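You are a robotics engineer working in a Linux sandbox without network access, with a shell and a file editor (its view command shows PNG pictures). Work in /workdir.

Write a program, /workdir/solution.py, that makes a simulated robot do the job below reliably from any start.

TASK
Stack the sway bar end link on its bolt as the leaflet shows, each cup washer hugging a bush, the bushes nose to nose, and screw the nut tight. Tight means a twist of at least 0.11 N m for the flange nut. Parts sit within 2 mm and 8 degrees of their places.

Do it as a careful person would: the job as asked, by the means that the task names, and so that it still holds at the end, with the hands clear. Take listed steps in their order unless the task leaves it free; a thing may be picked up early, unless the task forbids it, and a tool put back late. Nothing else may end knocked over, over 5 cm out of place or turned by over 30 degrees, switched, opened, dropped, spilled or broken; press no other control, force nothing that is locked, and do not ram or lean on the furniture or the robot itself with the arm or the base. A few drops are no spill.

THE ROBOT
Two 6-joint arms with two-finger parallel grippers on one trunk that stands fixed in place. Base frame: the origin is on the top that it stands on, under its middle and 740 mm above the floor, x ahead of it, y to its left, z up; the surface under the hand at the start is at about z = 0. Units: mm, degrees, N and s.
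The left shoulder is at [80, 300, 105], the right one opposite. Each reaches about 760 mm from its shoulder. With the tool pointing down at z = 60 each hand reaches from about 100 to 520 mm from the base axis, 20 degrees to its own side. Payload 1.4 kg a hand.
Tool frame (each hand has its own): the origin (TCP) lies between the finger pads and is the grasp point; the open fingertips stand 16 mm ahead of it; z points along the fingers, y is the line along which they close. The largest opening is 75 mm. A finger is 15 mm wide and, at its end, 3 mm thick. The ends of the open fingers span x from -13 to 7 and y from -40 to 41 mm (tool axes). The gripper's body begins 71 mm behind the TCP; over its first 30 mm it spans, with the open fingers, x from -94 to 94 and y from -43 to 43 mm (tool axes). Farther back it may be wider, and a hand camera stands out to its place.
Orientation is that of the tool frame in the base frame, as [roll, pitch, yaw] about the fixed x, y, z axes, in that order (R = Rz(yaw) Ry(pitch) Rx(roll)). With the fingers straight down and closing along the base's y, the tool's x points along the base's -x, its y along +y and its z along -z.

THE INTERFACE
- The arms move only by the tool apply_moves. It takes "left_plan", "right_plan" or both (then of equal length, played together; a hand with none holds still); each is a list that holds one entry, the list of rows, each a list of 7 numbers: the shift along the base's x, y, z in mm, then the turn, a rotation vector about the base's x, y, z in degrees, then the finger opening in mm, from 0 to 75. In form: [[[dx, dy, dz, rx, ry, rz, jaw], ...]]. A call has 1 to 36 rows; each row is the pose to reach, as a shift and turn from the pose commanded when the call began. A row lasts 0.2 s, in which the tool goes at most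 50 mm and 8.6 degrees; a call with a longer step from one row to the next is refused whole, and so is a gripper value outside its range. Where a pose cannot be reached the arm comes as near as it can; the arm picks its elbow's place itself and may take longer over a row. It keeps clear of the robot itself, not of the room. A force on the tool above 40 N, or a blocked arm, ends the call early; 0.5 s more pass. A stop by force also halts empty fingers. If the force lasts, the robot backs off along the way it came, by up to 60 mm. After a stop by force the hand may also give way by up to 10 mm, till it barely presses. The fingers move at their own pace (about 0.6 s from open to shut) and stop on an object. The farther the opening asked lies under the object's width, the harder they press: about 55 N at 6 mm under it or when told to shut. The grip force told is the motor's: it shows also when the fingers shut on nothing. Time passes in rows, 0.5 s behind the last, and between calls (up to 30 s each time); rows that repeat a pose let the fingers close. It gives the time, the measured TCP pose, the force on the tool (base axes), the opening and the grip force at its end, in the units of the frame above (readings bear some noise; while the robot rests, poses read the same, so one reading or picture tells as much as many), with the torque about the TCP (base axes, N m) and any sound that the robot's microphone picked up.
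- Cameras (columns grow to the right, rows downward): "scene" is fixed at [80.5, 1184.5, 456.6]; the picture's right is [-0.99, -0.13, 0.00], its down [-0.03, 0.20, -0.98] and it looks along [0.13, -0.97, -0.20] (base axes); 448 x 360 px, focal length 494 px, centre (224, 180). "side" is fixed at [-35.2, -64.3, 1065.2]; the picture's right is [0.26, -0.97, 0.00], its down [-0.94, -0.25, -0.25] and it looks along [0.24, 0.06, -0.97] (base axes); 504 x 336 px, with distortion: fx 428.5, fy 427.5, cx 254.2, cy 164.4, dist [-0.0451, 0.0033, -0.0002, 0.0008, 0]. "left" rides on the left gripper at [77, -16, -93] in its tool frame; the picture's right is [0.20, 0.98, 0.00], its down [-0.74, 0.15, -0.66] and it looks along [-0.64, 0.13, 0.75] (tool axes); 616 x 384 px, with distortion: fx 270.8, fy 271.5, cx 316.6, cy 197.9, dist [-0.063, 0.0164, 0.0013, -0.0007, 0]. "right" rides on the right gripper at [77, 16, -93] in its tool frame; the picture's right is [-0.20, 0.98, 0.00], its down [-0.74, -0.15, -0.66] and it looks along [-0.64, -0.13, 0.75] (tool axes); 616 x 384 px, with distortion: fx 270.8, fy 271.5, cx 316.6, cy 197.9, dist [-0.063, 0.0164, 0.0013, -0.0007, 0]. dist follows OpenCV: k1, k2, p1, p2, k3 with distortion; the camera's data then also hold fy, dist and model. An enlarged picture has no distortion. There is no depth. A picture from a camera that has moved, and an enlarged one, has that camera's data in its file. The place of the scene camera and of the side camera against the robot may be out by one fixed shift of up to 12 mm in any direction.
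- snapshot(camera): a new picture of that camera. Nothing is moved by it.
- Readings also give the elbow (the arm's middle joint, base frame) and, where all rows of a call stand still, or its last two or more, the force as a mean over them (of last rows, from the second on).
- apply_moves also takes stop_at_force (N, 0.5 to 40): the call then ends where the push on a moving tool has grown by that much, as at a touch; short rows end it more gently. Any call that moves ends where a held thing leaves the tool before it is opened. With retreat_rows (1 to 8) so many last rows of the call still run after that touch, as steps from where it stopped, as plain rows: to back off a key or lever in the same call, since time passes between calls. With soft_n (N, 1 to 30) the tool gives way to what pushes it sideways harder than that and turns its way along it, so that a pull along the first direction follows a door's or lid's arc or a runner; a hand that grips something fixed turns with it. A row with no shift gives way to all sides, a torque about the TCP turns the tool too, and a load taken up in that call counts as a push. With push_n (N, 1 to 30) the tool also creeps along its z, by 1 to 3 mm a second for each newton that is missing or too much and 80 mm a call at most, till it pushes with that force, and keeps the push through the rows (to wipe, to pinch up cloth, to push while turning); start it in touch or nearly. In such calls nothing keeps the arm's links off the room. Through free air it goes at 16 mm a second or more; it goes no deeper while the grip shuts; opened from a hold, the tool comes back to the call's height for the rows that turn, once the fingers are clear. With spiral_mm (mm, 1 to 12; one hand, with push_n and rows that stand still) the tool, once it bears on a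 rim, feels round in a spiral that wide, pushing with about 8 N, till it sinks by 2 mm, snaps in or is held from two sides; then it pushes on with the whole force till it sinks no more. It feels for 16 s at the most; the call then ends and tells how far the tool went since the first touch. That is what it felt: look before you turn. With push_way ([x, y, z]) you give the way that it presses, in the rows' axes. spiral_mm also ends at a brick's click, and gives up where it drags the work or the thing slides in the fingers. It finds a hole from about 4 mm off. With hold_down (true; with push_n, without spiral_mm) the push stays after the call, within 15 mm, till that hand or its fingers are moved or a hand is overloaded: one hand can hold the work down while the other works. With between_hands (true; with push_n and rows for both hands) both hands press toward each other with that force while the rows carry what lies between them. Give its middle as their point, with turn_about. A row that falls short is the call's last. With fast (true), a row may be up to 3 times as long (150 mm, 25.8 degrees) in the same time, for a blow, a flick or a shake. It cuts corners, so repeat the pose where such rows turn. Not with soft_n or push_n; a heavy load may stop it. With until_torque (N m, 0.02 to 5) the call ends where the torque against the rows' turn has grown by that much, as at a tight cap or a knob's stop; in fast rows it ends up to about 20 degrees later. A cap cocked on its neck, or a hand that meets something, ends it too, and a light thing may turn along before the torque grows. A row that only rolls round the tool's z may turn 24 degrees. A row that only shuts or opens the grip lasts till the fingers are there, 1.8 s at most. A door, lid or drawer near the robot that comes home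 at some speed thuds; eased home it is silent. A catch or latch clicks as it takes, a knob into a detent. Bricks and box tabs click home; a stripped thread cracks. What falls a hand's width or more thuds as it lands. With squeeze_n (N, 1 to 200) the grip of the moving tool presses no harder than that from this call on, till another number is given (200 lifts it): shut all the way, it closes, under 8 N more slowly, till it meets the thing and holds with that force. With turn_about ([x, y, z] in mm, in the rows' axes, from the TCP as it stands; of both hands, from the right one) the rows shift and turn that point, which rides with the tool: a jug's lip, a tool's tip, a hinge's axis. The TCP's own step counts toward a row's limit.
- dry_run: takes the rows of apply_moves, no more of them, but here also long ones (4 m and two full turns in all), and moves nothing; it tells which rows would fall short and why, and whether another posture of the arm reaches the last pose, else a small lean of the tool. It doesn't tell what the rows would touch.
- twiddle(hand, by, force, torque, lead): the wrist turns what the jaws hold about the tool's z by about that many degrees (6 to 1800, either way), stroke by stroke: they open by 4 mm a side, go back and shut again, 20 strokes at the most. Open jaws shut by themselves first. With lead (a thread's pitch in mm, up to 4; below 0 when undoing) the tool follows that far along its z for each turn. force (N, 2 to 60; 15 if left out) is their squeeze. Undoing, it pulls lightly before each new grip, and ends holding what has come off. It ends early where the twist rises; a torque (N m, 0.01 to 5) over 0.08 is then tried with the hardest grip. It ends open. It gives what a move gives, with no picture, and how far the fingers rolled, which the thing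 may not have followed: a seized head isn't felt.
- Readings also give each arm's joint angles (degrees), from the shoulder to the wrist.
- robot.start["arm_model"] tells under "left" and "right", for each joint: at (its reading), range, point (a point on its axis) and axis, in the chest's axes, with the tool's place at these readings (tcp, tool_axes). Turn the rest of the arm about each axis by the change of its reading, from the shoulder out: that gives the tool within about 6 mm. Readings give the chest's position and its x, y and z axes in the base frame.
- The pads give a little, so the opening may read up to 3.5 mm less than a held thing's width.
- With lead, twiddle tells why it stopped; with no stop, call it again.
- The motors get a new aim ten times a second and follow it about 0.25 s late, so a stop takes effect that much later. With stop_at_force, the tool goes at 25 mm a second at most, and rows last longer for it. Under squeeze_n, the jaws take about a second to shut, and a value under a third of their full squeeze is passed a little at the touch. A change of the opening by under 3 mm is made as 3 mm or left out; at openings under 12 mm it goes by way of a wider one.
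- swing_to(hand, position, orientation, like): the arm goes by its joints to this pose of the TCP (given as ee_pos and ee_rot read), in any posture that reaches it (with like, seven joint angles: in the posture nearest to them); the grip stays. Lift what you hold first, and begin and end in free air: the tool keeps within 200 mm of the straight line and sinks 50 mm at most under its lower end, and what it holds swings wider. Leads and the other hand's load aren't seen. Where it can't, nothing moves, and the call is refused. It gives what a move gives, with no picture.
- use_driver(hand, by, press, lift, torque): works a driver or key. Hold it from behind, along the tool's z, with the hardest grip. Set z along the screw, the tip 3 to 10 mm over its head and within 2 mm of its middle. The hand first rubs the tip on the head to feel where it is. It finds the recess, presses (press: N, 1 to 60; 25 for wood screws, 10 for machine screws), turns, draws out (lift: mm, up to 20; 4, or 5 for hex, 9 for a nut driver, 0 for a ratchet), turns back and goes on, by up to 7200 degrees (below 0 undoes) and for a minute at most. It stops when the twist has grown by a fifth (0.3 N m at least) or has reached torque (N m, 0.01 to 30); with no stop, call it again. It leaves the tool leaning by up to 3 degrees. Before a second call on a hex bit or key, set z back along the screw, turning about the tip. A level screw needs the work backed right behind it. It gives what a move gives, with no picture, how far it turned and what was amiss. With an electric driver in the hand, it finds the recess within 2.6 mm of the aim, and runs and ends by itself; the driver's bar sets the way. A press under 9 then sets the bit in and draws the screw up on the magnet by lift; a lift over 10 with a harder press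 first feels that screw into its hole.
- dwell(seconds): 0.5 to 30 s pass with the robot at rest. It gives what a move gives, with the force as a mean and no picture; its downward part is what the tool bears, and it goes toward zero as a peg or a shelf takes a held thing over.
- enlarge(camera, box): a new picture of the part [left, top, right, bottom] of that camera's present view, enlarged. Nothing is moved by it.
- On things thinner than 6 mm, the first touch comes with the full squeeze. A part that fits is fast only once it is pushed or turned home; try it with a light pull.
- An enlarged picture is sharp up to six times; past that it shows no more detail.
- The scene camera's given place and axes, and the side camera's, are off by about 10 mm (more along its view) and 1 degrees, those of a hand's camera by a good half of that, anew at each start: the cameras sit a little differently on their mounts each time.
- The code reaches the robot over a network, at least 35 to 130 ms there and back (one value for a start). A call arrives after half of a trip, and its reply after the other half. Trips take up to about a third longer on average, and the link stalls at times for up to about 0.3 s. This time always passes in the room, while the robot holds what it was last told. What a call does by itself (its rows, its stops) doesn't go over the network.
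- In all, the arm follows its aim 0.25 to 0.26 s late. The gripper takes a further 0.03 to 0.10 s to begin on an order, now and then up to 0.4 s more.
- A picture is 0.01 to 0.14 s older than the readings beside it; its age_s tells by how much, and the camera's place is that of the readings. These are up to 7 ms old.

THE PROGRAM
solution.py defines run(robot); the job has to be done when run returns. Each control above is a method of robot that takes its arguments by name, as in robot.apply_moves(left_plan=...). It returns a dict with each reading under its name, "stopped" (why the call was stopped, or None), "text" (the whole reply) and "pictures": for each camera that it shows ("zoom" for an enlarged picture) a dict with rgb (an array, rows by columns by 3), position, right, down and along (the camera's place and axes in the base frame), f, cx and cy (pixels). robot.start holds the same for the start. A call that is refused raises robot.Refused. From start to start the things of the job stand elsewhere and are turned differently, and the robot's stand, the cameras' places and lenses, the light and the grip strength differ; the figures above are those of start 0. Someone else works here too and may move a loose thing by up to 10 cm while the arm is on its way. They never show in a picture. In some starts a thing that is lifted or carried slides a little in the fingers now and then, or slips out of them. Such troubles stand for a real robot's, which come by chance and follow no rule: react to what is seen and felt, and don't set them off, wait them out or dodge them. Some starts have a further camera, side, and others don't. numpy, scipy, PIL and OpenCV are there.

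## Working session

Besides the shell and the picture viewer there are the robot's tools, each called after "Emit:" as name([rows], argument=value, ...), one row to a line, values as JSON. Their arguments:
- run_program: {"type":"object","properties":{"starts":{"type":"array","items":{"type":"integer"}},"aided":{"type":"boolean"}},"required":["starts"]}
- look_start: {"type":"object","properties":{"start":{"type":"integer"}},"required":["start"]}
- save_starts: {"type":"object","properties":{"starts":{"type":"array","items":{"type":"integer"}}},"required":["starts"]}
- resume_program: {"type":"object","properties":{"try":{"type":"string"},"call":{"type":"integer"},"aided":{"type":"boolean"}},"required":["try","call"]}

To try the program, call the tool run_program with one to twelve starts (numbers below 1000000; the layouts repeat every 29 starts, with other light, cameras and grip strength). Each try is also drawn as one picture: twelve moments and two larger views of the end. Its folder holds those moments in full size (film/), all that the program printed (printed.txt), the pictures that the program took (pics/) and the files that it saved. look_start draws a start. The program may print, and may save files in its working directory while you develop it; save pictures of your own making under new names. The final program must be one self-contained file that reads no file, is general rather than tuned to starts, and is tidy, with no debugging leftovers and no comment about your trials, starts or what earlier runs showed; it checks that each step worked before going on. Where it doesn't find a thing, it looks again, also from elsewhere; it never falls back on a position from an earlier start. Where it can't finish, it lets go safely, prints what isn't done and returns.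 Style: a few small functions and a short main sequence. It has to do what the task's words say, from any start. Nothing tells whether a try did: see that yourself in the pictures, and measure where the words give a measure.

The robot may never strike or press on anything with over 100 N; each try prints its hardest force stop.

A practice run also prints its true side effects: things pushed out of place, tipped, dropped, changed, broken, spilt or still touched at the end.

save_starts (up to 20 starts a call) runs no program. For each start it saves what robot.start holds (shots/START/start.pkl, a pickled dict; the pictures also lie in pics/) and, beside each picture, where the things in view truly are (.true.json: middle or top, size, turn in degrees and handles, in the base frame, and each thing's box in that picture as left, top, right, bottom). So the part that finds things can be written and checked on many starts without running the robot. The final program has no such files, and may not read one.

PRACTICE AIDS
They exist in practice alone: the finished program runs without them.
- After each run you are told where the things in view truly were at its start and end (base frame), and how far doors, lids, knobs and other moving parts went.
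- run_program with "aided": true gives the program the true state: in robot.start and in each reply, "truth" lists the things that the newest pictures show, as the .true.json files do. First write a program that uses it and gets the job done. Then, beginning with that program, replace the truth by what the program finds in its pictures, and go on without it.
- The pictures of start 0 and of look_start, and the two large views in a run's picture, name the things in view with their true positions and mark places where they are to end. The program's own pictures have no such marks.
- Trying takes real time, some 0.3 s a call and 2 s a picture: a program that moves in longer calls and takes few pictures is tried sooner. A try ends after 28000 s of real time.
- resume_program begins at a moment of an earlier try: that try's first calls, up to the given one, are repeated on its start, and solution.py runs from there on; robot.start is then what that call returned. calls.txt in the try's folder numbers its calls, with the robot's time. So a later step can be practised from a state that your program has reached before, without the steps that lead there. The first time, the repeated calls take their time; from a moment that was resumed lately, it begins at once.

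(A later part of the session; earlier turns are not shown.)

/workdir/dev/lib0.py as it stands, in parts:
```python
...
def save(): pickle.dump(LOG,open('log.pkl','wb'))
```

```bash
cd /workdir && sed -n '1130,1510p' solution.py
```

```text
                           qs[0, i], Grasp(arm, part, way, p[i], R[i], size, jaw, yaws[k[i]]))


def choose_grasp(bench, kind, ways, for_bolt):
    """The best grasp on a part of this kind, or None; for_bolt, it must also let the hand bring it down the bolt."""
    found = [choice for arm in bench.arms for part in bench.parts if part.kind == kind
             for way in ways for choice in grasps(bench, arm, part, way, for_bolt)]
    for _ in range(40):
        if not found:
            return None
        cost, q, grasp = min(found, key=first)
        arm = grasp.arm
        before = arm.chain.solve(*grasp.pose(40), q)[0]
        stand_by(bench, arm, np.linspace(q, grasp.over(bench.tip) if for_bolt else HOME, 4).tolist() + [before])
        if arm.reaches(np.vstack([np.linspace(arm.goal, HOME, 8), np.linspace(HOME, before, 12), [q]]), grasp.jaw):
            return grasp
        found = [(cost + .2 * (other.arm is arm), posture, other) for cost, posture, other in found if np.abs(posture - q).max() > 5]


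def stand_by(bench, arm, postures, working=None):
    """Bring the other arm out of the way of these postures; from there it is to see the work from the side."""
    helper = arm.other
    along = unit((bench.tip - (arm.chain.points[0] if working is None else arm.eye(working)[0]))[:2])

    def cost(q, thorough):
        across = np.abs(unit((bench.tip - helper.eye(q)[0])[:, :2]) @ along)
        cost = bench.sight(helper, q, bench.tip, (5, 20), thorough) + 6 * np.maximum(0, across - .4)
        return cost / 5 if working is None else cost

    bench.travel(helper, bench.choose(helper, cost, np.array(postures))[0])


# ---------------------------------------------------------------- fetching a part

# How a part may have tipped between the pads, about the tool's axes.
TIPS = np.array([[0, 0, 0], [0, 7, 0], [0, -7, 0], [0, 14, 0], [0, -14, 0], [8, 0, 0], [-8, 0, 0]])


def hidden_by(*arms):
    """Close-set balls that fill the arms' fingers."""
    z = np.arange(14.5, -40, -2.5)
    radius, low, high = [np.interp(-z, [-14.5, -6, 4, 15, 29, 48], values) for values in (
        (1.5, 2.7, 4, 5.5, 7, 11), (-4, -10, -18, -28, -43, -86), (4.5, 3.5, 2, 1, -1, -5))]
    balls = [arm.pose[0] + np.c_[x, side * (arm.width / 2 + radius), z] @ arm.pose[1].T
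             for arm in arms for x in np.linspace(low, high, 6) for side in (-1, 1)]
    return np.vstack(balls), np.tile(radius + 1.2, len(balls))


def spot(view, part, span, hidden=None, stiff=(0, .03)):
    """The part as the view shows it, up to span from where it was expected."""
    _, centre, R = slide(view, part.shape, part.centre, part.R, span)
    score, share, centre, R = refine(view, part.shape, centre, R, stiff=stiff, hidden=hidden)
    return Part(part.kind, centre, R, score, share)


def grip_part(bench, grasp):
    """Look at the part from close by and grip it; if the fingers miss it, once more."""
    arm, part = grasp.arm, grasp.part
    arm.grip(grasp.jaw)
    bench.travel(arm, arm.chain.solve(*grasp.pose(40))[0])
    for _ in range(2):
        view = arm.picture(part.centre, 110)
        seen = spot(view, part, 10, hidden_by(*bench.arms))
        if seen.share < .42 or angle(seen.R[:, 2], part.R[:, 2]) > 20:
            raise Trouble(f'the {part.kind} is not where it was')
        part.centre, part.R = seen.centre, seen.R if part.shape is NUT else swing(part.R[:, 2], seen.R[:, 2]) @ part.R
        arm.settle(*grasp.pose(22))
        arm.line(*grasp.pose())
        arm.make_up()
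        arm.grip(0)
        if -5 < arm.width - grasp.width < 3:
            p, R = arm.pose
            arm.held = Part(part.kind, (part.centre - p) @ R * [1, 0, 1], R.T @ part.R)
            return
        arm.grip(grasp.jaw)
        arm.line(*grasp.pose(40), 6)
    raise Trouble(f'the fingers did not get hold of the {part.kind}')


def pick(bench, grasp):
    grip_part(bench, grasp)
    bench.parts.remove(grasp.part)
    if grasp.part.shape is WASHER and grasp.part.centre[2] > 19:
        bench.fixed.append(post(grasp.part.centre, 8, 30))
    p, R = grasp.pose()
    grasp.arm.line(p + 40 * UP, R, 8)


def in_hand(arm, views):
    """See how the fingers hold the part; the first view is the hand's own. Returns the part as each view shows it."""
    (p, R), held, hidden = arm.pose, arm.held, hidden_by(arm)
    for span, tips in ((6, TIPS), (14, 2.5 * TIPS)):
        fits = [spot(views[0], Part(held.kind, p + R @ held.centre, R @ tip @ held.R), span, hidden) for tip in turn(tips)]
        fits = [[part] + [spot(view, part, 5, hidden, (20, 20)) for view in views[1:]] for part in fits]
        parts = max(fits, key=lambda fit: sum(max(part.score, -20) for part in fit))
        if parts[0].share > .46:
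            arm.held = Part(held.kind, (parts[0].centre - p) @ R, R.T @ parts[0].R)
            return parts
    raise Trouble(f'the {held.kind} does not sit well in the fingers')


def hand_over(bench, grasp):
    """Pass the held part to the other hand, which takes it from its other end. Returns that grasp."""
    giver, taker, way = grasp.arm, grasp.arm.other, -grasp.way
    part, = in_hand(giver, [giver.picture(giver.held_at)])
    lean_costs, yaws = at_bolt(bench, taker, part.shape)
    cost, k, width, p, R = holds(part.shape, way, lean_costs)
    at, turned = giver.held.centre + p @ giver.held.R.T, giver.held.R @ R
    giving, taking = hand_balls(giver.width + 4), hand_balls(2 * part.shape.radius + 12)
    gaps = [(distance.cdist(a + taking[:, :3] @ T.T, giving[:, :3]) - taking[:, 3:] - giving[:, 3]).min() for a, T in zip(at, turned)]
    i = np.argmin(cost + np.maximum(0, 8 - np.array(gaps)))

    def meeting(q, thorough):
        place, T = giver.chain.pose(q)
        qs, reached = taker.chain.solve(np.array([place + T @ (at[i] - back * turned[i][:, 2]) for back in (0, 40)]), T @ turned[i])
        cost = ease(taker, qs, reached).sum(0) + ease(giver, q, True) + ease(giver, *giver.chain.solve(place - 60 * T[..., 2], T, q))
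        cost = np.minimum(cost, 30) + norm(place - [280, 0, 300], axis=1) / 100
        return cost + np.maximum(0, 35 - bench.gap(taker, qs).min(0)) / 3 if thorough else cost

    bench.travel(taker, HOME)
    q, cost = bench.choose(giver, meeting)
    if gaps[i] < 1 or cost > 15:
        raise Trouble(f'no way to pass the {part.kind} from hand to hand')
    bench.travel(giver, q)
    place, T = giver.pose
    part.centre, part.R = place + T @ giver.held.centre, T @ giver.held.R
    grasp = Grasp(taker, part, way, p[i], R[i], width[i], width[i] + 14, yaws[k[i]])
    grip_part(bench, grasp)
    giver.let_go(giver.width + 12)
    bench.travel(giver, HOME)
    return grasp


def put_down(bench, arm):
    """Lay what the fingers hold on a free part of the table, upright if that can be. Returns the place."""
    places, held = GRID[::5, ::5].reshape(-1, 3), arm.held
    toward = (places - arm.chain.points[0])[:, :2]
    room = np.min([block.gap(places + 5 * UP) for block in bench.blocks() if block is not TABLE], 0)
    cost = np.abs(norm(toward, axis=1) - 300) / 2 + norm(places - arm.pose[0], axis=1) / 10 - np.minimum(room, 110)
    i = np.argsort(cost)[:300]
    R = leaning(np.degrees(np.arctan2(toward[i, 1], toward[i, 0])), min(angle(abs(held.R[:, 2]), UP), 45) if held else 20)
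    places = places[i] + max(18, held.shape.depth(R[0] @ held.R) - (R[0] @ held.centre)[2] if held else 0) * UP
    qs, reached = arm.chain.solve(np.array([places, places + 55 * UP]), R)
    best = np.argmin(cost[i] + 50 * ease(arm, qs, reached & (bench.gap(arm, qs, OPEN, [TABLE]) > 15)).sum(0))
    stand_by(bench, arm, np.linspace(qs[0, best], arm.goal, 4))
    bench.travel(arm, qs[1, best])
    arm.line(places[best], R[best], 4, stop_at_force=8)
    arm.held = None
    arm.grip(arm.width + 7)
    arm.let_go(OPEN)
    return places[best] * [1, 1, 0]


def fetch(bench, kind, way):
    """Take a part of this kind and hold it above the bolt, the other hand looking on. Returns the grasp.

    Where no hand can take it straight there, it is passed from hand to hand. The small nut is rather moved into the open.
    """
    ways = (1, -1) if kind == 'tube' else (way,)
    direct = choose_grasp(bench, kind, ways, True)
    if not direct and kind == 'nut' and (grasp := choose_grasp(bench, kind, ways, False)):
        pick(bench, grasp)
        bench.identify(put_down(bench, grasp.arm) + NUT.half * UP, [kind])
        direct = choose_grasp(bench, kind, ways, True)
    grasp = direct or choose_grasp(bench, kind, (-1,) if kind == 'nut' else (1, -1), False)
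    if not grasp:
        raise Trouble(f'no {kind} lies where a hand can take it')
    pick(bench, grasp)
    if not direct:
        grasp = hand_over(bench, grasp)
        if grasp.way not in ways:
            grasp = hand_over(bench, grasp)
    over = grasp.over(bench.tip + 28 * UP)
    bench.travel(grasp.arm, over)
    stand_by(bench, grasp.arm, [over, grasp.over(bench.tip - min(CARRY, bench.tip[2] - bench.top) * UP)], grasp.over(bench.tip))
    return grasp


# ---------------------------------------------------------------- stacking

def uprighted(arm, part, way, shift):
    """The tool's pose that turns the held part upright about its lower end, and shifts it."""
    (p, R), tilt = arm.pose, swing(part.R[:, 2] * way, UP)
    return part.end(way) + shift + tilt @ (p - part.end(way)), tilt @ R


def align(bench, arm, way):
    """Hold the part upright just over the bolt, as both cameras see it. Returns the tool's pose there."""
    part, = in_hand(arm, [arm.picture(arm.held_at)])
    p, R = uprighted(arm, part, way, bench.tip + HOVER * UP - part.end(way))
    arm.line(p, R, 6)
    for _ in range(5):
        arm.settle(p, R)
        middle, span = bench.tip + (part.shape.half - 5) * UP, 100 + 1.8 * part.shape.half
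        views = [camera.picture(middle, span) for camera in (arm, arm.other)]
        part, beside = in_hand(arm, views)
        aside, across = map(np.array, zip(*[bolt_aside(view, bench.tip, bench.tip[2] - bench.top) for view in views]))
        off = np.linalg.solve(across[:, :2], aside + ((bench.tip - [part.end(way), beside.end(way)]) * across).sum(1))
        bench.sightings.append(bench.tip[:2] + np.linalg.solve(across[:, :2], aside))
        bench.tip[:2] = np.median(bench.sightings, 0)
        height = views[0].passing(part.end(way), bench.tip - np.r_[off, 0])[2] - bench.tip[2]
        p, R = uprighted(arm, part, way, np.r_[off, HOVER - height])
        if norm(off) < 3 and angle(part.R[:, 2] * way, UP) < 2:
            for _ in range(5):
                if norm((arm.pose[0] - p)[:2]) > 1:
                    arm.settle(p, R)
            return p, R
    raise Trouble(f'the {part.kind} could not be lined up with the bolt')


def press_on(arm, p, R, short):
    """Down to p. While the part bears on the bolt's end, more than short above it, circle so that it slips on."""
    arm.line(p, R, 1.5)
    share, middle = np.linspace(0, 1, 33)[1:], p
    circles = turn(1080 * share[:, None] * UP)[..., 0] * np.minimum(1, 2 * np.sin(np.pi * share))[:, None]
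    for radius in (2.5, 3.5, 4.5):
        lag = arm.pose[0] - p
        if lag[2] > short and norm(lag[:2]) < 6:
            middle = middle - lag * [1, 1, 0]
            arm.follow(middle + radius * circles, [R] * len(share))


def entered(bench, arm, way, p):
    """Whether the tool has got down to p with the part still upright in it."""
    (at, R), held = arm.pose, arm.held
    if at[2] > p[2] + 5 or norm((at - p)[:2]) > 3.5:
        return False
    view = arm.picture(arm.held_at)
    part = spot(view, Part(held.kind, arm.held_at, R @ held.R), 6, hidden_by(arm))
    return part.share > .35 and angle(part.R[:, 2] * way, UP) < 7 and view.passing(part.end(way), bench.tip)[2] < bench.tip[2] - 3


def put_on(bench, arm, way):
    """Bring the held part down the bolt, let go and draw back."""
    for _ in range(3):
        p, R = align(bench, arm, way)
        low = p - (HOVER + 10) * UP
        press_on(arm, low, R, 3.5)
        if entered(bench, arm, way, low):
            try:
                arm.line(p - (HOVER + min(CARRY, bench.tip[2] - bench.top - 5)) * UP, R, 3)
            finally:
                arm.let_go(max(arm.width + 16, 45))
            return
        arm.line(p, R)
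    raise Trouble(f'the {arm.held.kind} did not go onto the bolt')


def count_in(bench, kind, way):
    """If such a part is seen lying on top of the stack, it is counted in and the answer is True."""
    low, high = np.sort(KINDS[kind].seats * way)
    part = Part(kind, np.r_[bench.tip[:2], bench.top - low], np.diag([1., way, way]))
    for slopes in ((15, 35), (2, 12), (38, 45)):
        view = bench.look(part.centre, slopes, 110)
        seen = spot(view, part, 5, stiff=(5, .1))
        if (seen.share > (.47 if kind == 'tube' else .38) and coloured_as(view, kind, seen.body()) > .65 and angle(seen.R[:, 2], way * UP) < 8
                and abs(view.passing(seen.centre, part.centre)[2] - part.centre[2]) < 5):
            bench.stack.append(part)
            bench.top = part.centre[2] + high
            return True
    return False


def stack(bench, kind, way):
    grasp = fetch(bench, kind, way)
    put_on(bench, grasp.arm, grasp.way)
    if not count_in(bench, kind, way):
        raise Trouble(f'the {kind} is not seen on the stack')


# ---------------------------------------------------------------- the nut

PITCH, STROKE, TWIST = 1.5, 60., .25


def see_nut(bench, arm, gap):
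    """The nut's gap over the top washer, going by a guess, and the level of its middle; None if it is not seen."""
    washer = bench.stack[-1]
    centre = washer.centre + (WASHER.half + gap + NUT.half) * UP
    view, hidden = arm.picture(centre - 5 * UP), hidden_by(arm)
    nut = max((spot(view, Part('nut', centre, turn(spin * UP)), 5, hidden, (5, .1)) for spin in (0, 20, 40)),
              key=lambda nut: nut.share)
    washer = spot(view, washer, 5, (np.vstack([hidden[0], nut.centre - 3 * UP]), np.r_[hidden[1], 11]), (5, 5))
    level, under = [view.passing(part.centre, bench.tip)[2] for part in (nut, washer)]
    if min(nut.share, washer.share) > .38 and angle(nut.R[:, 2], UP) < 12:
        return level - under - WASHER.half - NUT.half, level


def start_nut(bench):
    """Fetch the nut and set it on the thread's start. Returns the arm, which still grips it."""
    arm = fetch(bench, 'nut', 1).arm
    for _ in range(3):
        p, R = align(bench, arm, 1)
        press_on(arm, p - (HOVER + 8) * UP, R, 3.5)
        seen = see_nut(bench, arm, 9)
        if seen and seen[0] < 11:
            arm.held = None
            return arm
        arm.line(p, R)
    raise Trouble('the nut did not go onto the bolt')


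def stroke(arm, axis, by, press=0):
    """Turn the gripped nut clockwise while going down by press. True if it has resisted with the twist.

    The axis is corrected by how far the bolt has pulled the hand aside.
    """
    (p, R), T = arm.chain.pose(arm.goal), turn(-by * UP)
    p = axis + T @ (p - axis) - press * UP
    if arm.line(p, T @ R, until_torque=TWIST) and by == STROKE:
        axis[:2] += .3 * np.linalg.solve((np.eye(3) - T)[:2, :2], (arm.pose[0] - p)[:2])
    return 'torque' in (arm.reply['stopped'] or '')


def screw_down(bench, arm):
    """Turn the nut stroke by stroke until, in one grip, it twice resists the twist, and is seen to sit on the washer."""
    costs, yaws = at_bolt(bench, arm, NUT)
    R, axis, lag = leaning(yaws[costs.argmin()], LEANS[costs.argmin()]), bench.tip.copy(), np.zeros(3)
    gap, level, tight = 9, bench.tip[2] + 2, False
    try:
        stand_by(bench, arm, [arm.chain.solve(holding(axis, T @ R, 12), T @ R)[0] for T in turn([0 * UP, -STROKE * UP])])
        stroke(arm, axis, STROKE)
        for n in range(70):
            arm.grip(32)
            for look in (True, False) if n % 6 == 0 or tight else (False,):
                p = holding(np.r_[axis[:2], level + HOLDS[NUT][0][1]], R, 12)
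                arm.line(p - lag, R)
                if look:
                    gap, level = see_nut(bench, arm, gap) or (gap, level)
            lag += .5 * (arm.pose[0] - p)
            if tight and gap < 1.5:
                return
            arm.grip(0)
            if not 13 < arm.width < 24:
                raise Trouble('the fingers do not find the nut on the bolt')
            tight = stroke(arm, axis, STROKE, 1.5) and stroke(arm, axis, 25)
            gap, level = gap - PITCH * STROKE / 360, level - PITCH * STROKE / 360
        raise Trouble('the nut did not get tight')
    finally:
        arm.let_go(40)


# ---------------------------------------------------------------- the job

def clear_hands(bench):
    """Leave both hands open and empty."""
    for arm in bench.arms:
        on_bolt = bench.bolt.gap(arm.pose[0]) < 25
        if on_bolt and not arm.held and not 1.5 < arm.width < 7:
            arm.let_go(max(arm.width, 45))
        elif arm.jaw == 0 and arm.width > 1.5:
            arm.line(arm.pose[0] + 25 * on_bolt * UP, arm.pose[1])
            put_down(bench, arm)
        arm.grip(OPEN)


def fit(bench, kind, way, attempt):
    """Do one step of the leaflet. After a mishap, first look for the parts again."""
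    if attempt:
        clear_hands(bench)
        bench.search(attempt)
        if kind != 'nut' and bench.lacks(kind) and count_in(bench, kind, way):
            return
    if kind == 'nut':
        screw_down(bench, start_nut(bench))
    else:
        stack(bench, kind, way)


def persist(step, *arguments):
    """Try a step up to five times."""
    for attempt in range(5):
        try:
            return step(*arguments, attempt)
        except Trouble as trouble:
            print(f'Attempt {attempt + 1}: {trouble}.')
    raise Trouble('a step failed five times')


def run(robot):
    bench = Bench(robot)
```

```bash
cd /workdir && python3 - <<'E'
import glob,os
from PIL import Image, ImageDraw
fs=sorted(glob.glob('runs/035_start93/pics/*.png'))
fs=[f for f in fs if int(os.path.basename(f).split('_')[0])>=540]
print([os.path.basename(f) for f in fs])
W,H=246,154
n=len(fs);c=6
im=Image.new('RGB',(W*c,H*((n+c-1)//c)))
for i,f in enumerate(fs):
    p=Image.open(f).convert('RGB').resize((W,H));ImageDraw.Draw(p).text((2,2),os.path.basename(f),fill=(255,0,0))
    im.paste(p,((i%c)*W,(i//c)*H))
im.save('/tmp/m93.png');print(im.size)
E
sed -n 530,660p runs/035_start93/calls.txt | tr '\n' ';'
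```

```text
['541_right.png', '544_right.png', '548_right.png', '551_right.png', '554_right.png', '557_right.png', '560_right.png', '563_right.png', '566_right.png', '569_right.png', '572_right.png', '575_right.png', '578_zoom.png', '582_zoom.png', '586_zoom.png', '589_zoom.png', '592_zoom.png', '595_zoom.png', '600_zoom.png', '601_zoom.png', '604_zoom.png', '605_zoom.png', '606_zoom.png', '609_zoom.png', '612_zoom.png', '615_zoom.png', '620_zoom.png', '624_zoom.png', '627_zoom.png', '630_zoom.png', '631_zoom.png', '634_zoom.png', '641_zoom.png', '664_zoom.png', '671_zoom.png', '683_zoom.png', '686_zoom.png', '687_zoom.png', '691_zoom.png', '695_zoom.png', '722_zoom.png', '749_zoom.png', '776_zoom.png', '802_zoom.png', '829_zoom.png', '857_zoom.png']
(1476, 1232)
530 861.9 s enlarge;531 862.3 s dry_run;532 865.2 s apply_moves;533 867.6 s apply_moves;534 867.6 s enlarge;535 868.7 s dry_run;536 871.3 s apply_moves;537 871.3 s enlarge;538 871.7 s dry_run;539 873.6 s apply_moves;540 873.7 s enlarge;541 874.8 s dry_run;542 878.2 s apply_moves;543 878.3 s enlarge;544 879.4 s dry_run;545 881.8 s apply_moves;546 884.3 s apply_moves;547 886.7 s apply_moves;548 886.7 s enlarge;549 887.8 s enlarge;550 888.8 s dry_run;551 891.8 s apply_moves;552 891.8 s enlarge;553 892.2 s enlarge;554 893.2 s enlarge;555 894.3 s dry_run;556 896.4 s apply_moves;557 896.5 s enlarge;558 897.7 s dry_run;559 900.3 s apply_moves;560 900.3 s enlarge;561 900.7 s dry_run;562 903.8 s apply_moves;563 903.9 s enlarge;564 904.9 s dry_run;565 909.7 s apply_moves;566 911.8 s apply_moves;567 911.9 s enlarge;568 912.8 s dry_run;569 915.4 s apply_moves;570 917.7 s apply_moves;571 917.8 s enlarge;572 918.8 s dry_run;573 920.8 s apply_moves;574 920.9 s enlarge;575 921.9 s dry_run;576 924.0 s apply_moves;577 924.1 s enlarge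;578 924.4 s enlarge;579 924.7 s dry_run;580 926.9 s apply_moves;581 927.0 s enlarge;582 928.4 s dry_run;583 930.9 s apply_moves;584 931.0 s dry_run;585 932.3 s apply_moves;586 932.4 s dry_run;587 935.1 s apply_moves;588 935.2 s enlarge;589 939.5 s apply_moves;590 942.0 s apply_moves;591 942.8 s apply_moves;592 943.6 s apply_moves;593 944.3 s apply_moves;594 945.1 s apply_moves;595 946.2 s apply_moves;596 948.2 s apply_moves;597 948.5 s dry_run;598 950.3 s apply_moves;599 950.5 s dry_run;600 953.7 s apply_moves;601 956.4 s apply_moves;602 959.0 s apply_moves;603 962.7 s apply_moves;604 963.7 s apply_moves;605 965.0 s apply_moves;606 967.6 s apply_moves;607 968.5 s apply_moves;608 968.9 s dry_run;609 971.6 s apply_moves;610 971.7 s enlarge;611 972.7 s dry_run;612 975.6 s apply_moves;613 975.7 s dry_run;614 977.0 s apply_moves;615 977.1 s dry_run;616 979.1 s apply_moves;617 979.1 s enlarge;618 983.4 s apply_moves;619 986.0 s apply_moves;620 987.1 s apply_moves;621 989.1 s apply_moves;622 989.2 s dry_run;623 991.7 s apply_moves;624 994.3 s apply_moves;625 996.7 s apply_moves;626 998.4 s apply_moves;627 998.7 s dry_run;628 1001.2 s apply_moves;629 1001.3 s enlarge;630 1003.1 s apply_moves;631 1007.2 s apply_moves;632 1007.3 s enlarge;633 1007.3 s enlarge;634 1012.3 s apply_moves;635 1015.3 s apply_moves;636 1015.3 s enlarge;637 1019.1 s apply_moves;638 1020.3 s apply_moves;639 1023.7 s apply_moves;640 1023.7 s enlarge;641 1024.9 s apply_moves;642 1026.1 s apply_moves;643 1029.5 s apply_moves;644 1030.6 s apply_moves;645 1033.8 s apply_moves;646 1034.9 s apply_moves;647 1038.3 s apply_moves;648 1039.5 s apply_moves;649 1042.6 s apply_moves;650 1043.8 s apply_moves;651 1047.0 s apply_moves;652 1048.1 s apply_moves;653 1051.5 s apply_moves;654 1052.7 s apply_moves;655 1056.1 s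 apply_moves;656 1057.2 s apply_moves;657 1060.6 s apply_moves;658 1061.8 s apply_moves;659 1065.1 s apply_moves;660 1066.3 s apply_moves;
```

View /tmp/m93.png

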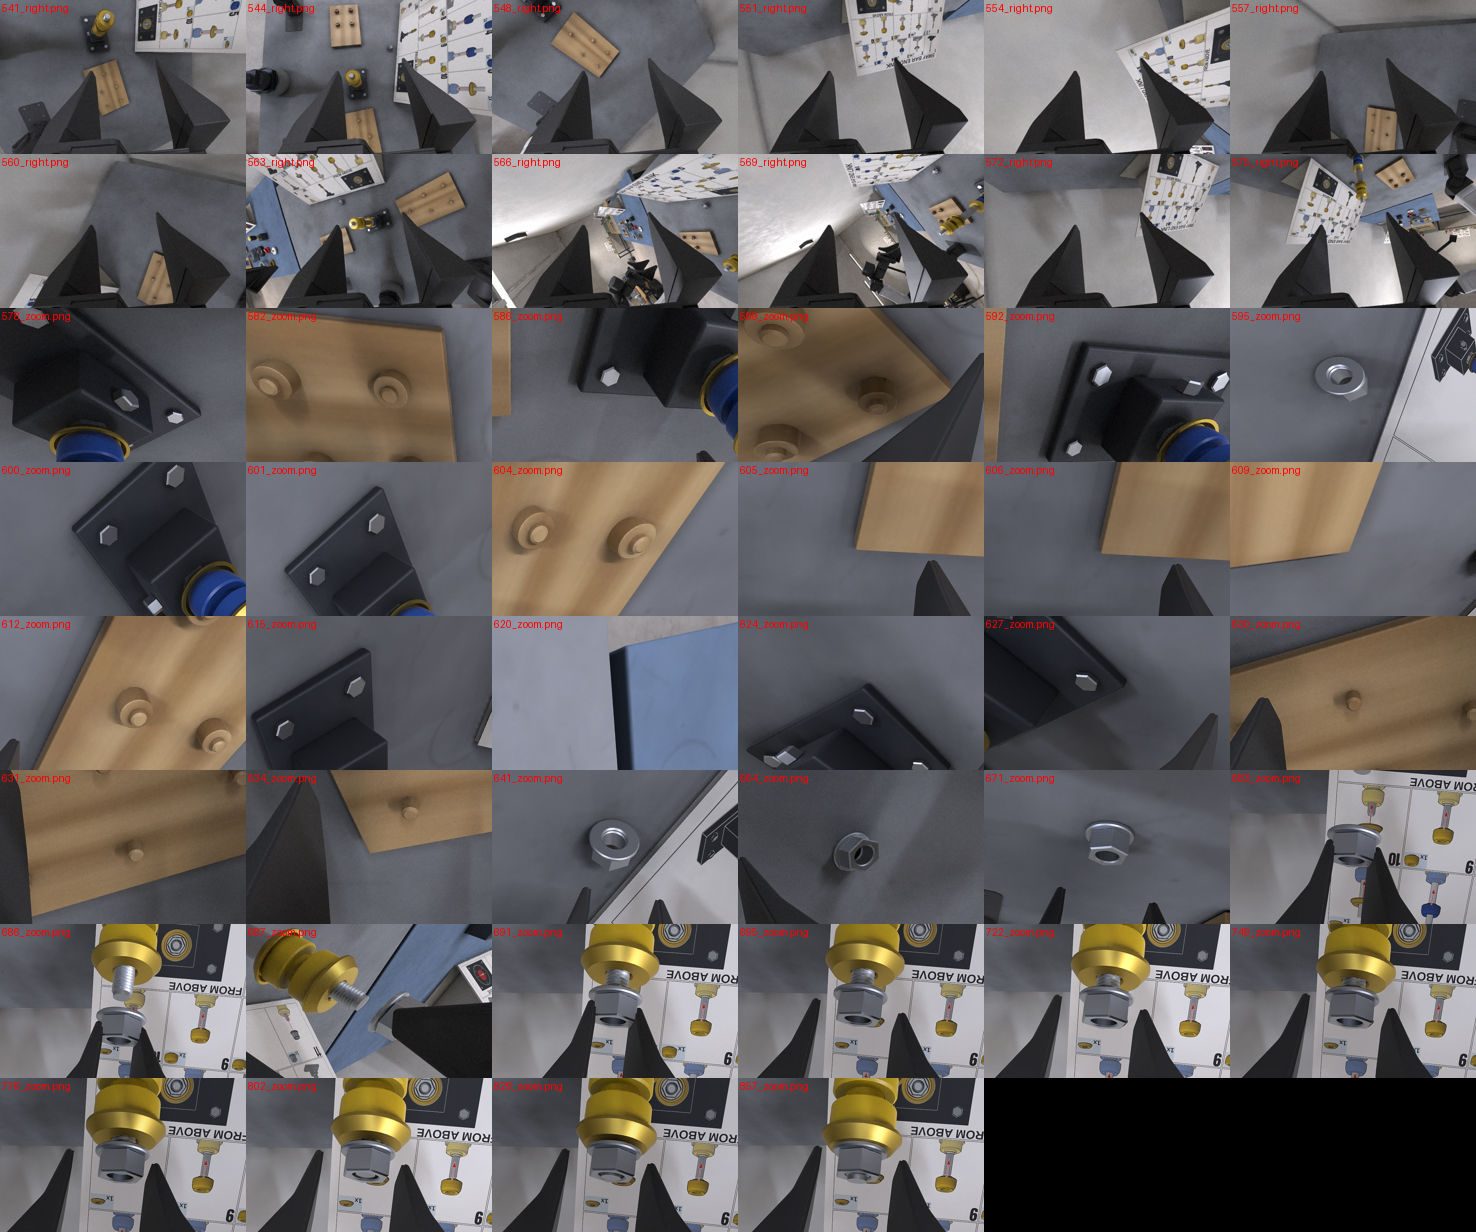

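```bash
cd /workdir && python3 - <<'E'
import glob,os
from PIL import Image, ImageDraw
ss=[82,83,84,86,88,89,90,91,92,93,95,101]
W,H=462,288
im=Image.new('RGB',(W*3,H*4))
for i,s in enumerate(ss):
    fs=sorted(glob.glob(f'runs/035_start{s}/pics/*.png'),key=lambda f:int(os.path.basename(f).split('_')[0]))
    f=fs[-1]
    p=Image.open(f).convert('RGB').resize((W,H));ImageDraw.Draw(p).text((2,2),f'{s} '+os.path.basename(f),fill=(255,0,0))
    im.paste(p,((i%3)*W,(i//3)*H))
im.save('/tmp/ends.png');print(im.size)
E
```

```text
(1386, 1152)
```

View /tmp/ends.png

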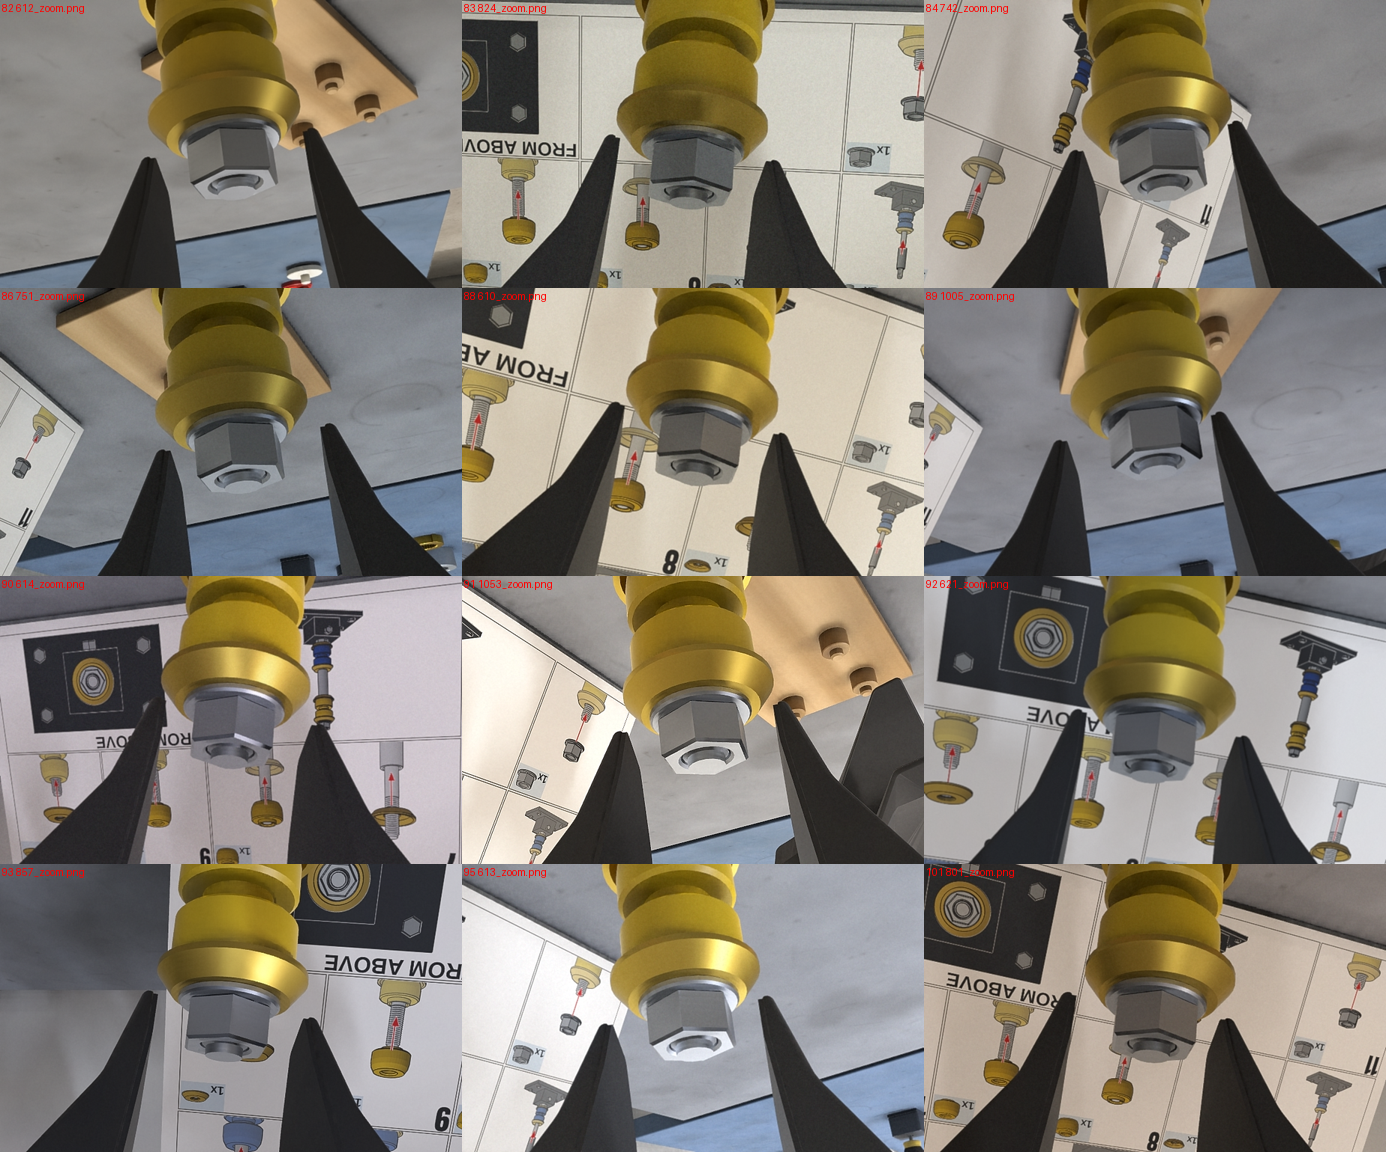

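```bash
cd /workdir && cp solution.py /workdir/solution_final_035.py && md5sum solution.py runs/035_start93/solution.py && sed -n 440,530p runs/035_start93/calls.txt | tr '\n' ';' && cat > solution.py <<'E'
def run(robot):
    print(robot.start['text'])
E
```

```text
4ecd245f70b7b23635224ab90e807149  solution.py
4ecd245f70b7b23635224ab90e807149  runs/035_start93/solution.py
440 752.6 s apply_moves;441 753.5 s apply_moves;442 754.5 s apply_moves;443 754.6 s dry_run;444 757.0 s apply_moves;445 757.0 s dry_run;446 761.0 s apply_moves;447 761.0 s snapshot;448 761.1 s dry_run;449 763.7 s apply_moves;450 763.7 s snapshot;451 763.8 s dry_run;452 766.2 s apply_moves;453 766.2 s snapshot;454 766.3 s dry_run;455 769.5 s apply_moves;456 769.5 s snapshot;457 769.6 s dry_run;458 774.8 s apply_moves;459 774.8 s snapshot;460 774.9 s dry_run;461 778.6 s apply_moves;462 778.7 s snapshot;463 778.8 s dry_run;464 782.7 s apply_moves;465 782.7 s snapshot;466 782.8 s dry_run;467 785.1 s apply_moves;468 785.2 s snapshot;469 785.3 s dry_run;470 788.4 s apply_moves;471 788.5 s snapshot;472 788.5 s dry_run;473 791.9 s apply_moves;474 792.0 s snapshot;475 792.0 s dry_run;476 794.6 s apply_moves;477 794.7 s snapshot;478 794.8 s dry_run;479 798.9 s apply_moves;480 799.0 s snapshot;481 799.1 s dry_run;482 801.8 s apply_moves;483 801.9 s snapshot;484 802.0 s dry_run;485 805.1 s apply_moves;486 805.2 s dry_run;487 808.7 s apply_moves;488 808.8 s snapshot;489 808.8 s dry_run;490 811.4 s apply_moves;491 811.5 s snapshot;492 811.5 s dry_run;493 813.9 s apply_moves;494 813.9 s snapshot;495 814.0 s dry_run;496 817.2 s apply_moves;497 817.2 s snapshot;498 817.3 s dry_run;499 822.4 s apply_moves;500 822.5 s snapshot;501 822.6 s dry_run;502 826.3 s apply_moves;503 826.4 s snapshot;504 826.4 s dry_run;505 830.2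 s apply_moves;506 830.3 s snapshot;507 830.3 s dry_run;508 832.7 s apply_moves;509 832.7 s snapshot;510 832.8 s dry_run;511 836.0 s apply_moves;512 836.0 s snapshot;513 836.1 s dry_run;514 839.4 s apply_moves;515 839.5 s snapshot;516 839.5 s dry_run;517 842.1 s apply_moves;518 842.1 s snapshot;519 842.2 s dry_run;520 846.4 s apply_moves;521 846.4 s snapshot;522 846.5 s dry_run;523 849.3 s apply_moves;524 849.3 s snapshot;525 855.4 s dry_run;526 858.1 s apply_moves;527 858.2 s enlarge;528 859.3 s dry_run;529 861.8 s apply_moves;530 861.9 s enlarge;
```

Emit:
resume_program(try="035_start93", call=594)

```text
start 93: the program ran to its end; ended at 945 s after 0 calls; force stops 1, the hardest at 40 N; side effects: none; picture: runs/036_start93/film.png
truly, at the start (base frame, mm): cup washer middle [240.0, 268.0, 27.0], turned -89.0 degrees; blue link bush middle [359.0, -76.0, 10.0], turned -110.0 degrees; blue link bush middle [287.0, -281.0, 22.0], turned -83.0 degrees; cup washer middle [241.0, 208.0, 24.0], turned -89.0 degrees; spacer tube middle [216.0, -31.0, 23.0], turned 121.0 degrees; cup washer middle [297.0, 209.0, 27.0], turned -89.0 degrees; yellow link bush middle [340.0, 73.0, 10.0], turned -136.0 degrees; yellow link bush middle [343.0, -274.0, 22.0], turned -83.0 degrees; cup washer middle [296.0, 269.0, 24.0], turned -89.0 degrees; flange nut middle [383.0, 248.0, 6.0], turned 159.0 degrees; bush board middle [307.0, -218.0, 11.0], turned -83.0 degrees; washer board middle [269.0, 209.0, 15.0], turned -89.0 degrees; end link leaflet middle [565.0, 82.0, 133.0], turned -101.0 degrees
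truly, at the end (base frame, mm): cup washer middle [305.0, -30.0, 135.0], turned 153.0 degrees; blue link bush middle [305.0, -30.0, 56.0], turned -107.0 degrees; blue link bush middle [305.0, -30.0, 75.0], turned -87.0 degrees; cup washer middle [305.0, -30.0, 84.0], turned 165.0 degrees; spacer tube middle [305.0, -30.0, 110.0], turned 159.0 degrees; cup washer middle [305.0, -30.0, 47.0], turned 164.0 degrees; yellow link bush middle [305.0, -30.0, 144.0], turned -104.0 degrees; yellow link bush middle [305.0, -30.0, 163.0], turned -88.0 degrees; cup washer middle [306.0, -30.0, 172.0], turned 165.0 degrees; flange nut middle [441.0, 103.0, 10.0], turned 3.0 degrees; end link leaflet middle [565.0, 82.0, 133.0], turned -101.0 degrees; washer board middle [269.0, 209.0, 15.0], turned -89.0 degrees; bush board middle [306.0, -218.0, 11.0], turned -83.0 degrees
clock: 945.1
left_ee_pos: [439.1, 94.7, 25.5]
left_ee_rot: [149.3, 1.8, 109.7]
left_ft_force: [2.0, -1.4, 2.1]
left_torque: [-0.03, 0.01, -0.01]
left_gripper_width: 23.8
left_grasp_force: 0.1
left_joint angles: [41.0, 31.0, 0.0, 94.0, 37.3, 115.6, -32.9]
left_elbow: [178.0, 197.9, 331.2]
right_ee_pos: [276.8, -180.2, 215.2]
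right_ee_rot: [172.2, 26.7, -162.1]
right_ft_force: [0.2, -0.5, -0.3]
right_torque: [-0.01, -0.03, -0.01]
right_gripper_width: 74.9
right_grasp_force: 0.0
right_joint angles: [24.7, -17.5, 0.0, 100.1, 70.0, 85.3, 6.1]
right_elbow: [5.9, -324.9, 356.9]
left joints allow a turn about the tool's z of: [80.0, -160.0]
chest position: [0.1, -0.1, 104.9]
chest axes: [[1.0, 0.0, 0.0], [0.0, 1.0, 0.0], [0.0, 0.0, 1.0]]
stops so far: 1, the hardest at 40 N
```

Emit:
resume_program(try="035_start93", call=590)

```text
start 93: the program ran to its end; ended at 942 s after 0 calls; force stops 1, the hardest at 40 N; side effects: none; picture: runs/037_start93/film.png
truly, at the start (base frame, mm): cup washer middle [240.0, 268.0, 27.0], turned -89.0 degrees; blue link bush middle [359.0, -76.0, 10.0], turned -110.0 degrees; blue link bush middle [287.0, -281.0, 22.0], turned -83.0 degrees; cup washer middle [241.0, 208.0, 24.0], turned -89.0 degrees; spacer tube middle [216.0, -31.0, 23.0], turned 121.0 degrees; cup washer middle [297.0, 209.0, 27.0], turned -89.0 degrees; yellow link bush middle [340.0, 73.0, 10.0], turned -136.0 degrees; yellow link bush middle [343.0, -274.0, 22.0], turned -83.0 degrees; cup washer middle [296.0, 269.0, 24.0], turned -89.0 degrees; flange nut middle [383.0, 248.0, 6.0], turned 159.0 degrees; bush board middle [307.0, -218.0, 11.0], turned -83.0 degrees; washer board middle [269.0, 209.0, 15.0], turned -89.0 degrees; end link leaflet middle [565.0, 82.0, 133.0], turned -101.0 degrees
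truly, at the end (base frame, mm): cup washer middle [305.0, -30.0, 135.0], turned 153.0 degrees; blue link bush middle [305.0, -30.0, 56.0], turned -107.0 degrees; blue link bush middle [305.0, -30.0, 75.0], turned -87.0 degrees; cup washer middle [305.0, -30.0, 84.0], turned 165.0 degrees; spacer tube middle [305.0, -30.0, 110.0], turned 159.0 degrees; cup washer middle [305.0, -30.0, 47.0], turned 164.0 degrees; yellow link bush middle [305.0, -30.0, 144.0], turned -104.0 degrees; yellow link bush middle [305.0, -30.0, 163.0], turned -88.0 degrees; cup washer middle [306.0, -30.0, 172.0], turned 165.0 degrees; flange nut middle [440.0, 103.0, 10.0], turned 5.0 degrees; end link leaflet middle [565.0, 82.0, 133.0], turned -101.0 degrees; washer board middle [269.0, 209.0, 15.0], turned -89.0 degrees; bush board middle [306.0, -218.0, 11.0], turned -83.0 degrees
clock: 942.0
left_ee_pos: [436.5, 97.4, 25.2]
left_ee_rot: [149.6, 1.5, 109.8]
left_ft_force: [-1.5, -0.5, 3.3]
left_torque: [-0.01, 0.04, 0.03]
left_gripper_width: 23.8
left_grasp_force: 0.1
left_joint angles: [40.9, 30.6, 0.0, 94.5, 37.7, 115.5, -32.8]
left_elbow: [177.0, 198.9, 332.2]
right_ee_pos: [276.8, -180.3, 215.1]
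right_ee_rot: [172.2, 26.7, -162.1]
right_ft_force: [0.2, -0.5, -0.3]
right_torque: [-0.01, -0.03, -0.01]
right_gripper_width: 74.9
right_grasp_force: 0.0
right_joint angles: [24.7, -17.5, 0.0, 100.2, 70.0, 85.3, 6.1]
right_elbow: [5.9, -324.9, 356.9]
left joints allow a turn about the tool's z of: [80.0, -160.0]
chest position: [0.1, -0.1, 104.9]
chest axes: [[1.0, 0.0, 0.0], [0.0, 1.0, 0.0], [0.0, 0.0, 1.0]]
stops so far: 1, the hardest at 40 N
```

```bash
cd /workdir; sed -n 395,446p runs/035_start93/calls.txt | tr '\n' ';'; ls runs/035_start93/pics/*.png | sed 's/.*\///' | awk -F_ '$1>420 && $1<520' | tr '\n' ' '
```

```text
395 681.5 s apply_moves;396 684.0 s apply_moves;397 685.2 s apply_moves;398 685.5 s dry_run;399 687.5 s apply_moves;400 687.5 s enlarge;401 688.9 s dry_run;402 691.0 s apply_moves;403 691.1 s dry_run;404 692.3 s apply_moves;405 692.3 s dry_run;406 697.3 s apply_moves;407 697.4 s enlarge;408 701.6 s apply_moves;409 704.2 s apply_moves;410 705.7 s apply_moves;411 707.5 s apply_moves;412 707.6 s dry_run;413 711.9 s apply_moves;414 713.7 s apply_moves;415 714.0 s dry_run;416 716.3 s apply_moves;417 718.5 s apply_moves;418 718.5 s enlarge;419 720.4 s apply_moves;420 724.6 s apply_moves;421 724.6 s enlarge;422 724.7 s enlarge;423 728.4 s apply_moves;424 728.5 s enlarge;425 729.5 s apply_moves;426 730.7 s apply_moves;427 733.2 s apply_moves;428 734.4 s apply_moves;429 734.7 s enlarge;430 735.2 s dry_run;431 736.5 s apply_moves;432 736.6 s dry_run;433 740.2 s apply_moves;434 740.2 s enlarge;435 744.5 s apply_moves;436 747.1 s apply_moves;437 748.2 s apply_moves;438 750.0 s apply_moves;439 750.1 s dry_run;440 752.6 s apply_moves;441 753.5 s apply_moves;442 754.5 s apply_moves;443 754.6 s dry_run;444 757.0 s apply_moves;445 757.0 s dry_run;446 761.0 s apply_moves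;424_zoom.png 433_zoom.png 436_zoom.png 437_zoom.png 440_zoom.png 447_zoom.png 455_zoom.png 466_zoom.png 469_zoom.png 470_zoom.png 472_zoom.png 478_zoom.png 483_zoom.png 496_left.png 499_left.png 502_left.png 505_left.png 509_left.png 512_left.png 515_left.png 518_left.png 
```

Emit:
resume_program(try="035_start93", call=440)

```text
start 93: the program ran to its end; ended at 753 s after 0 calls; force stops 1, the hardest at 40 N; side effects: none; picture: runs/038_start93/film.png
truly, at the start (base frame, mm): cup washer middle [240.0, 268.0, 27.0], turned -89.0 degrees; blue link bush middle [359.0, -76.0, 10.0], turned -110.0 degrees; blue link bush middle [287.0, -281.0, 22.0], turned -83.0 degrees; cup washer middle [241.0, 208.0, 24.0], turned -89.0 degrees; spacer tube middle [216.0, -31.0, 23.0], turned 121.0 degrees; cup washer middle [297.0, 209.0, 27.0], turned -89.0 degrees; yellow link bush middle [340.0, 73.0, 10.0], turned -136.0 degrees; yellow link bush middle [343.0, -274.0, 22.0], turned -83.0 degrees; cup washer middle [296.0, 269.0, 24.0], turned -89.0 degrees; flange nut middle [383.0, 248.0, 6.0], turned 159.0 degrees; bush board middle [307.0, -218.0, 11.0], turned -83.0 degrees; washer board middle [269.0, 209.0, 15.0], turned -89.0 degrees; end link leaflet middle [565.0, 82.0, 133.0], turned -101.0 degrees
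truly, at the end (base frame, mm): cup washer middle [305.0, -30.0, 135.0], turned 153.0 degrees; blue link bush middle [305.0, -30.0, 56.0], turned -107.0 degrees; blue link bush middle [305.0, -30.0, 75.0], turned -87.0 degrees; cup washer middle [305.0, -30.0, 84.0], turned 165.0 degrees; spacer tube middle [305.0, -30.0, 110.0], turned 159.0 degrees; cup washer middle [305.0, -30.0, 47.0], turned 164.0 degrees; yellow link bush middle [305.0, -30.0, 144.0], turned -104.0 degrees; yellow link bush middle [305.0, -30.0, 163.0], turned -88.0 degrees; cup washer middle [306.0, -30.0, 172.0], turned 165.0 degrees; flange nut middle [463.0, 82.0, 22.0], turned 39.0 degrees; bush board middle [306.0, -218.0, 11.0], turned -83.0 degrees; washer board middle [269.0, 209.0, 15.0], turned -89.0 degrees; end link leaflet middle [565.0, 82.0, 133.0], turned -101.0 degrees
clock: 752.6
left_ee_pos: [310.2, 49.5, 218.0]
left_ee_rot: [177.9, 27.7, 151.5]
left_ft_force: [1.5, -0.7, 0.9]
left_torque: [-0.03, 0.01, -0.05]
left_gripper_width: 0.0
left_grasp_force: 34.5
left_joint angles: [48.1, 6.5, 0.0, 77.6, 70.2, 101.0, 17.6]
left_elbow: [93.0, 262.9, 367.2]
right_ee_pos: [246.0, -191.0, 215.1]
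right_ee_rot: [154.7, 24.3, 176.4]
right_ft_force: [0.0, 0.0, 0.7]
right_torque: [-0.04, 0.0, -0.02]
right_gripper_width: 74.9
right_grasp_force: 0.0
right_joint angles: [13.9, -28.4, 0.0, 109.6, 68.5, 72.8, 16.7]
right_elbow: [-43.1, -324.9, 336.9]
left joints allow a turn about the tool's z of: [140.0, -100.0]
chest position: [0.1, -0.1, 104.9]
chest axes: [[1.0, 0.0, 0.0], [0.0, 1.0, 0.0], [0.0, 0.0, 1.0]]
stops so far: 1, the hardest at 40 N
stopped in row 11 (left hand): the held thing left the tool; the commanded pose is now the measured one
```

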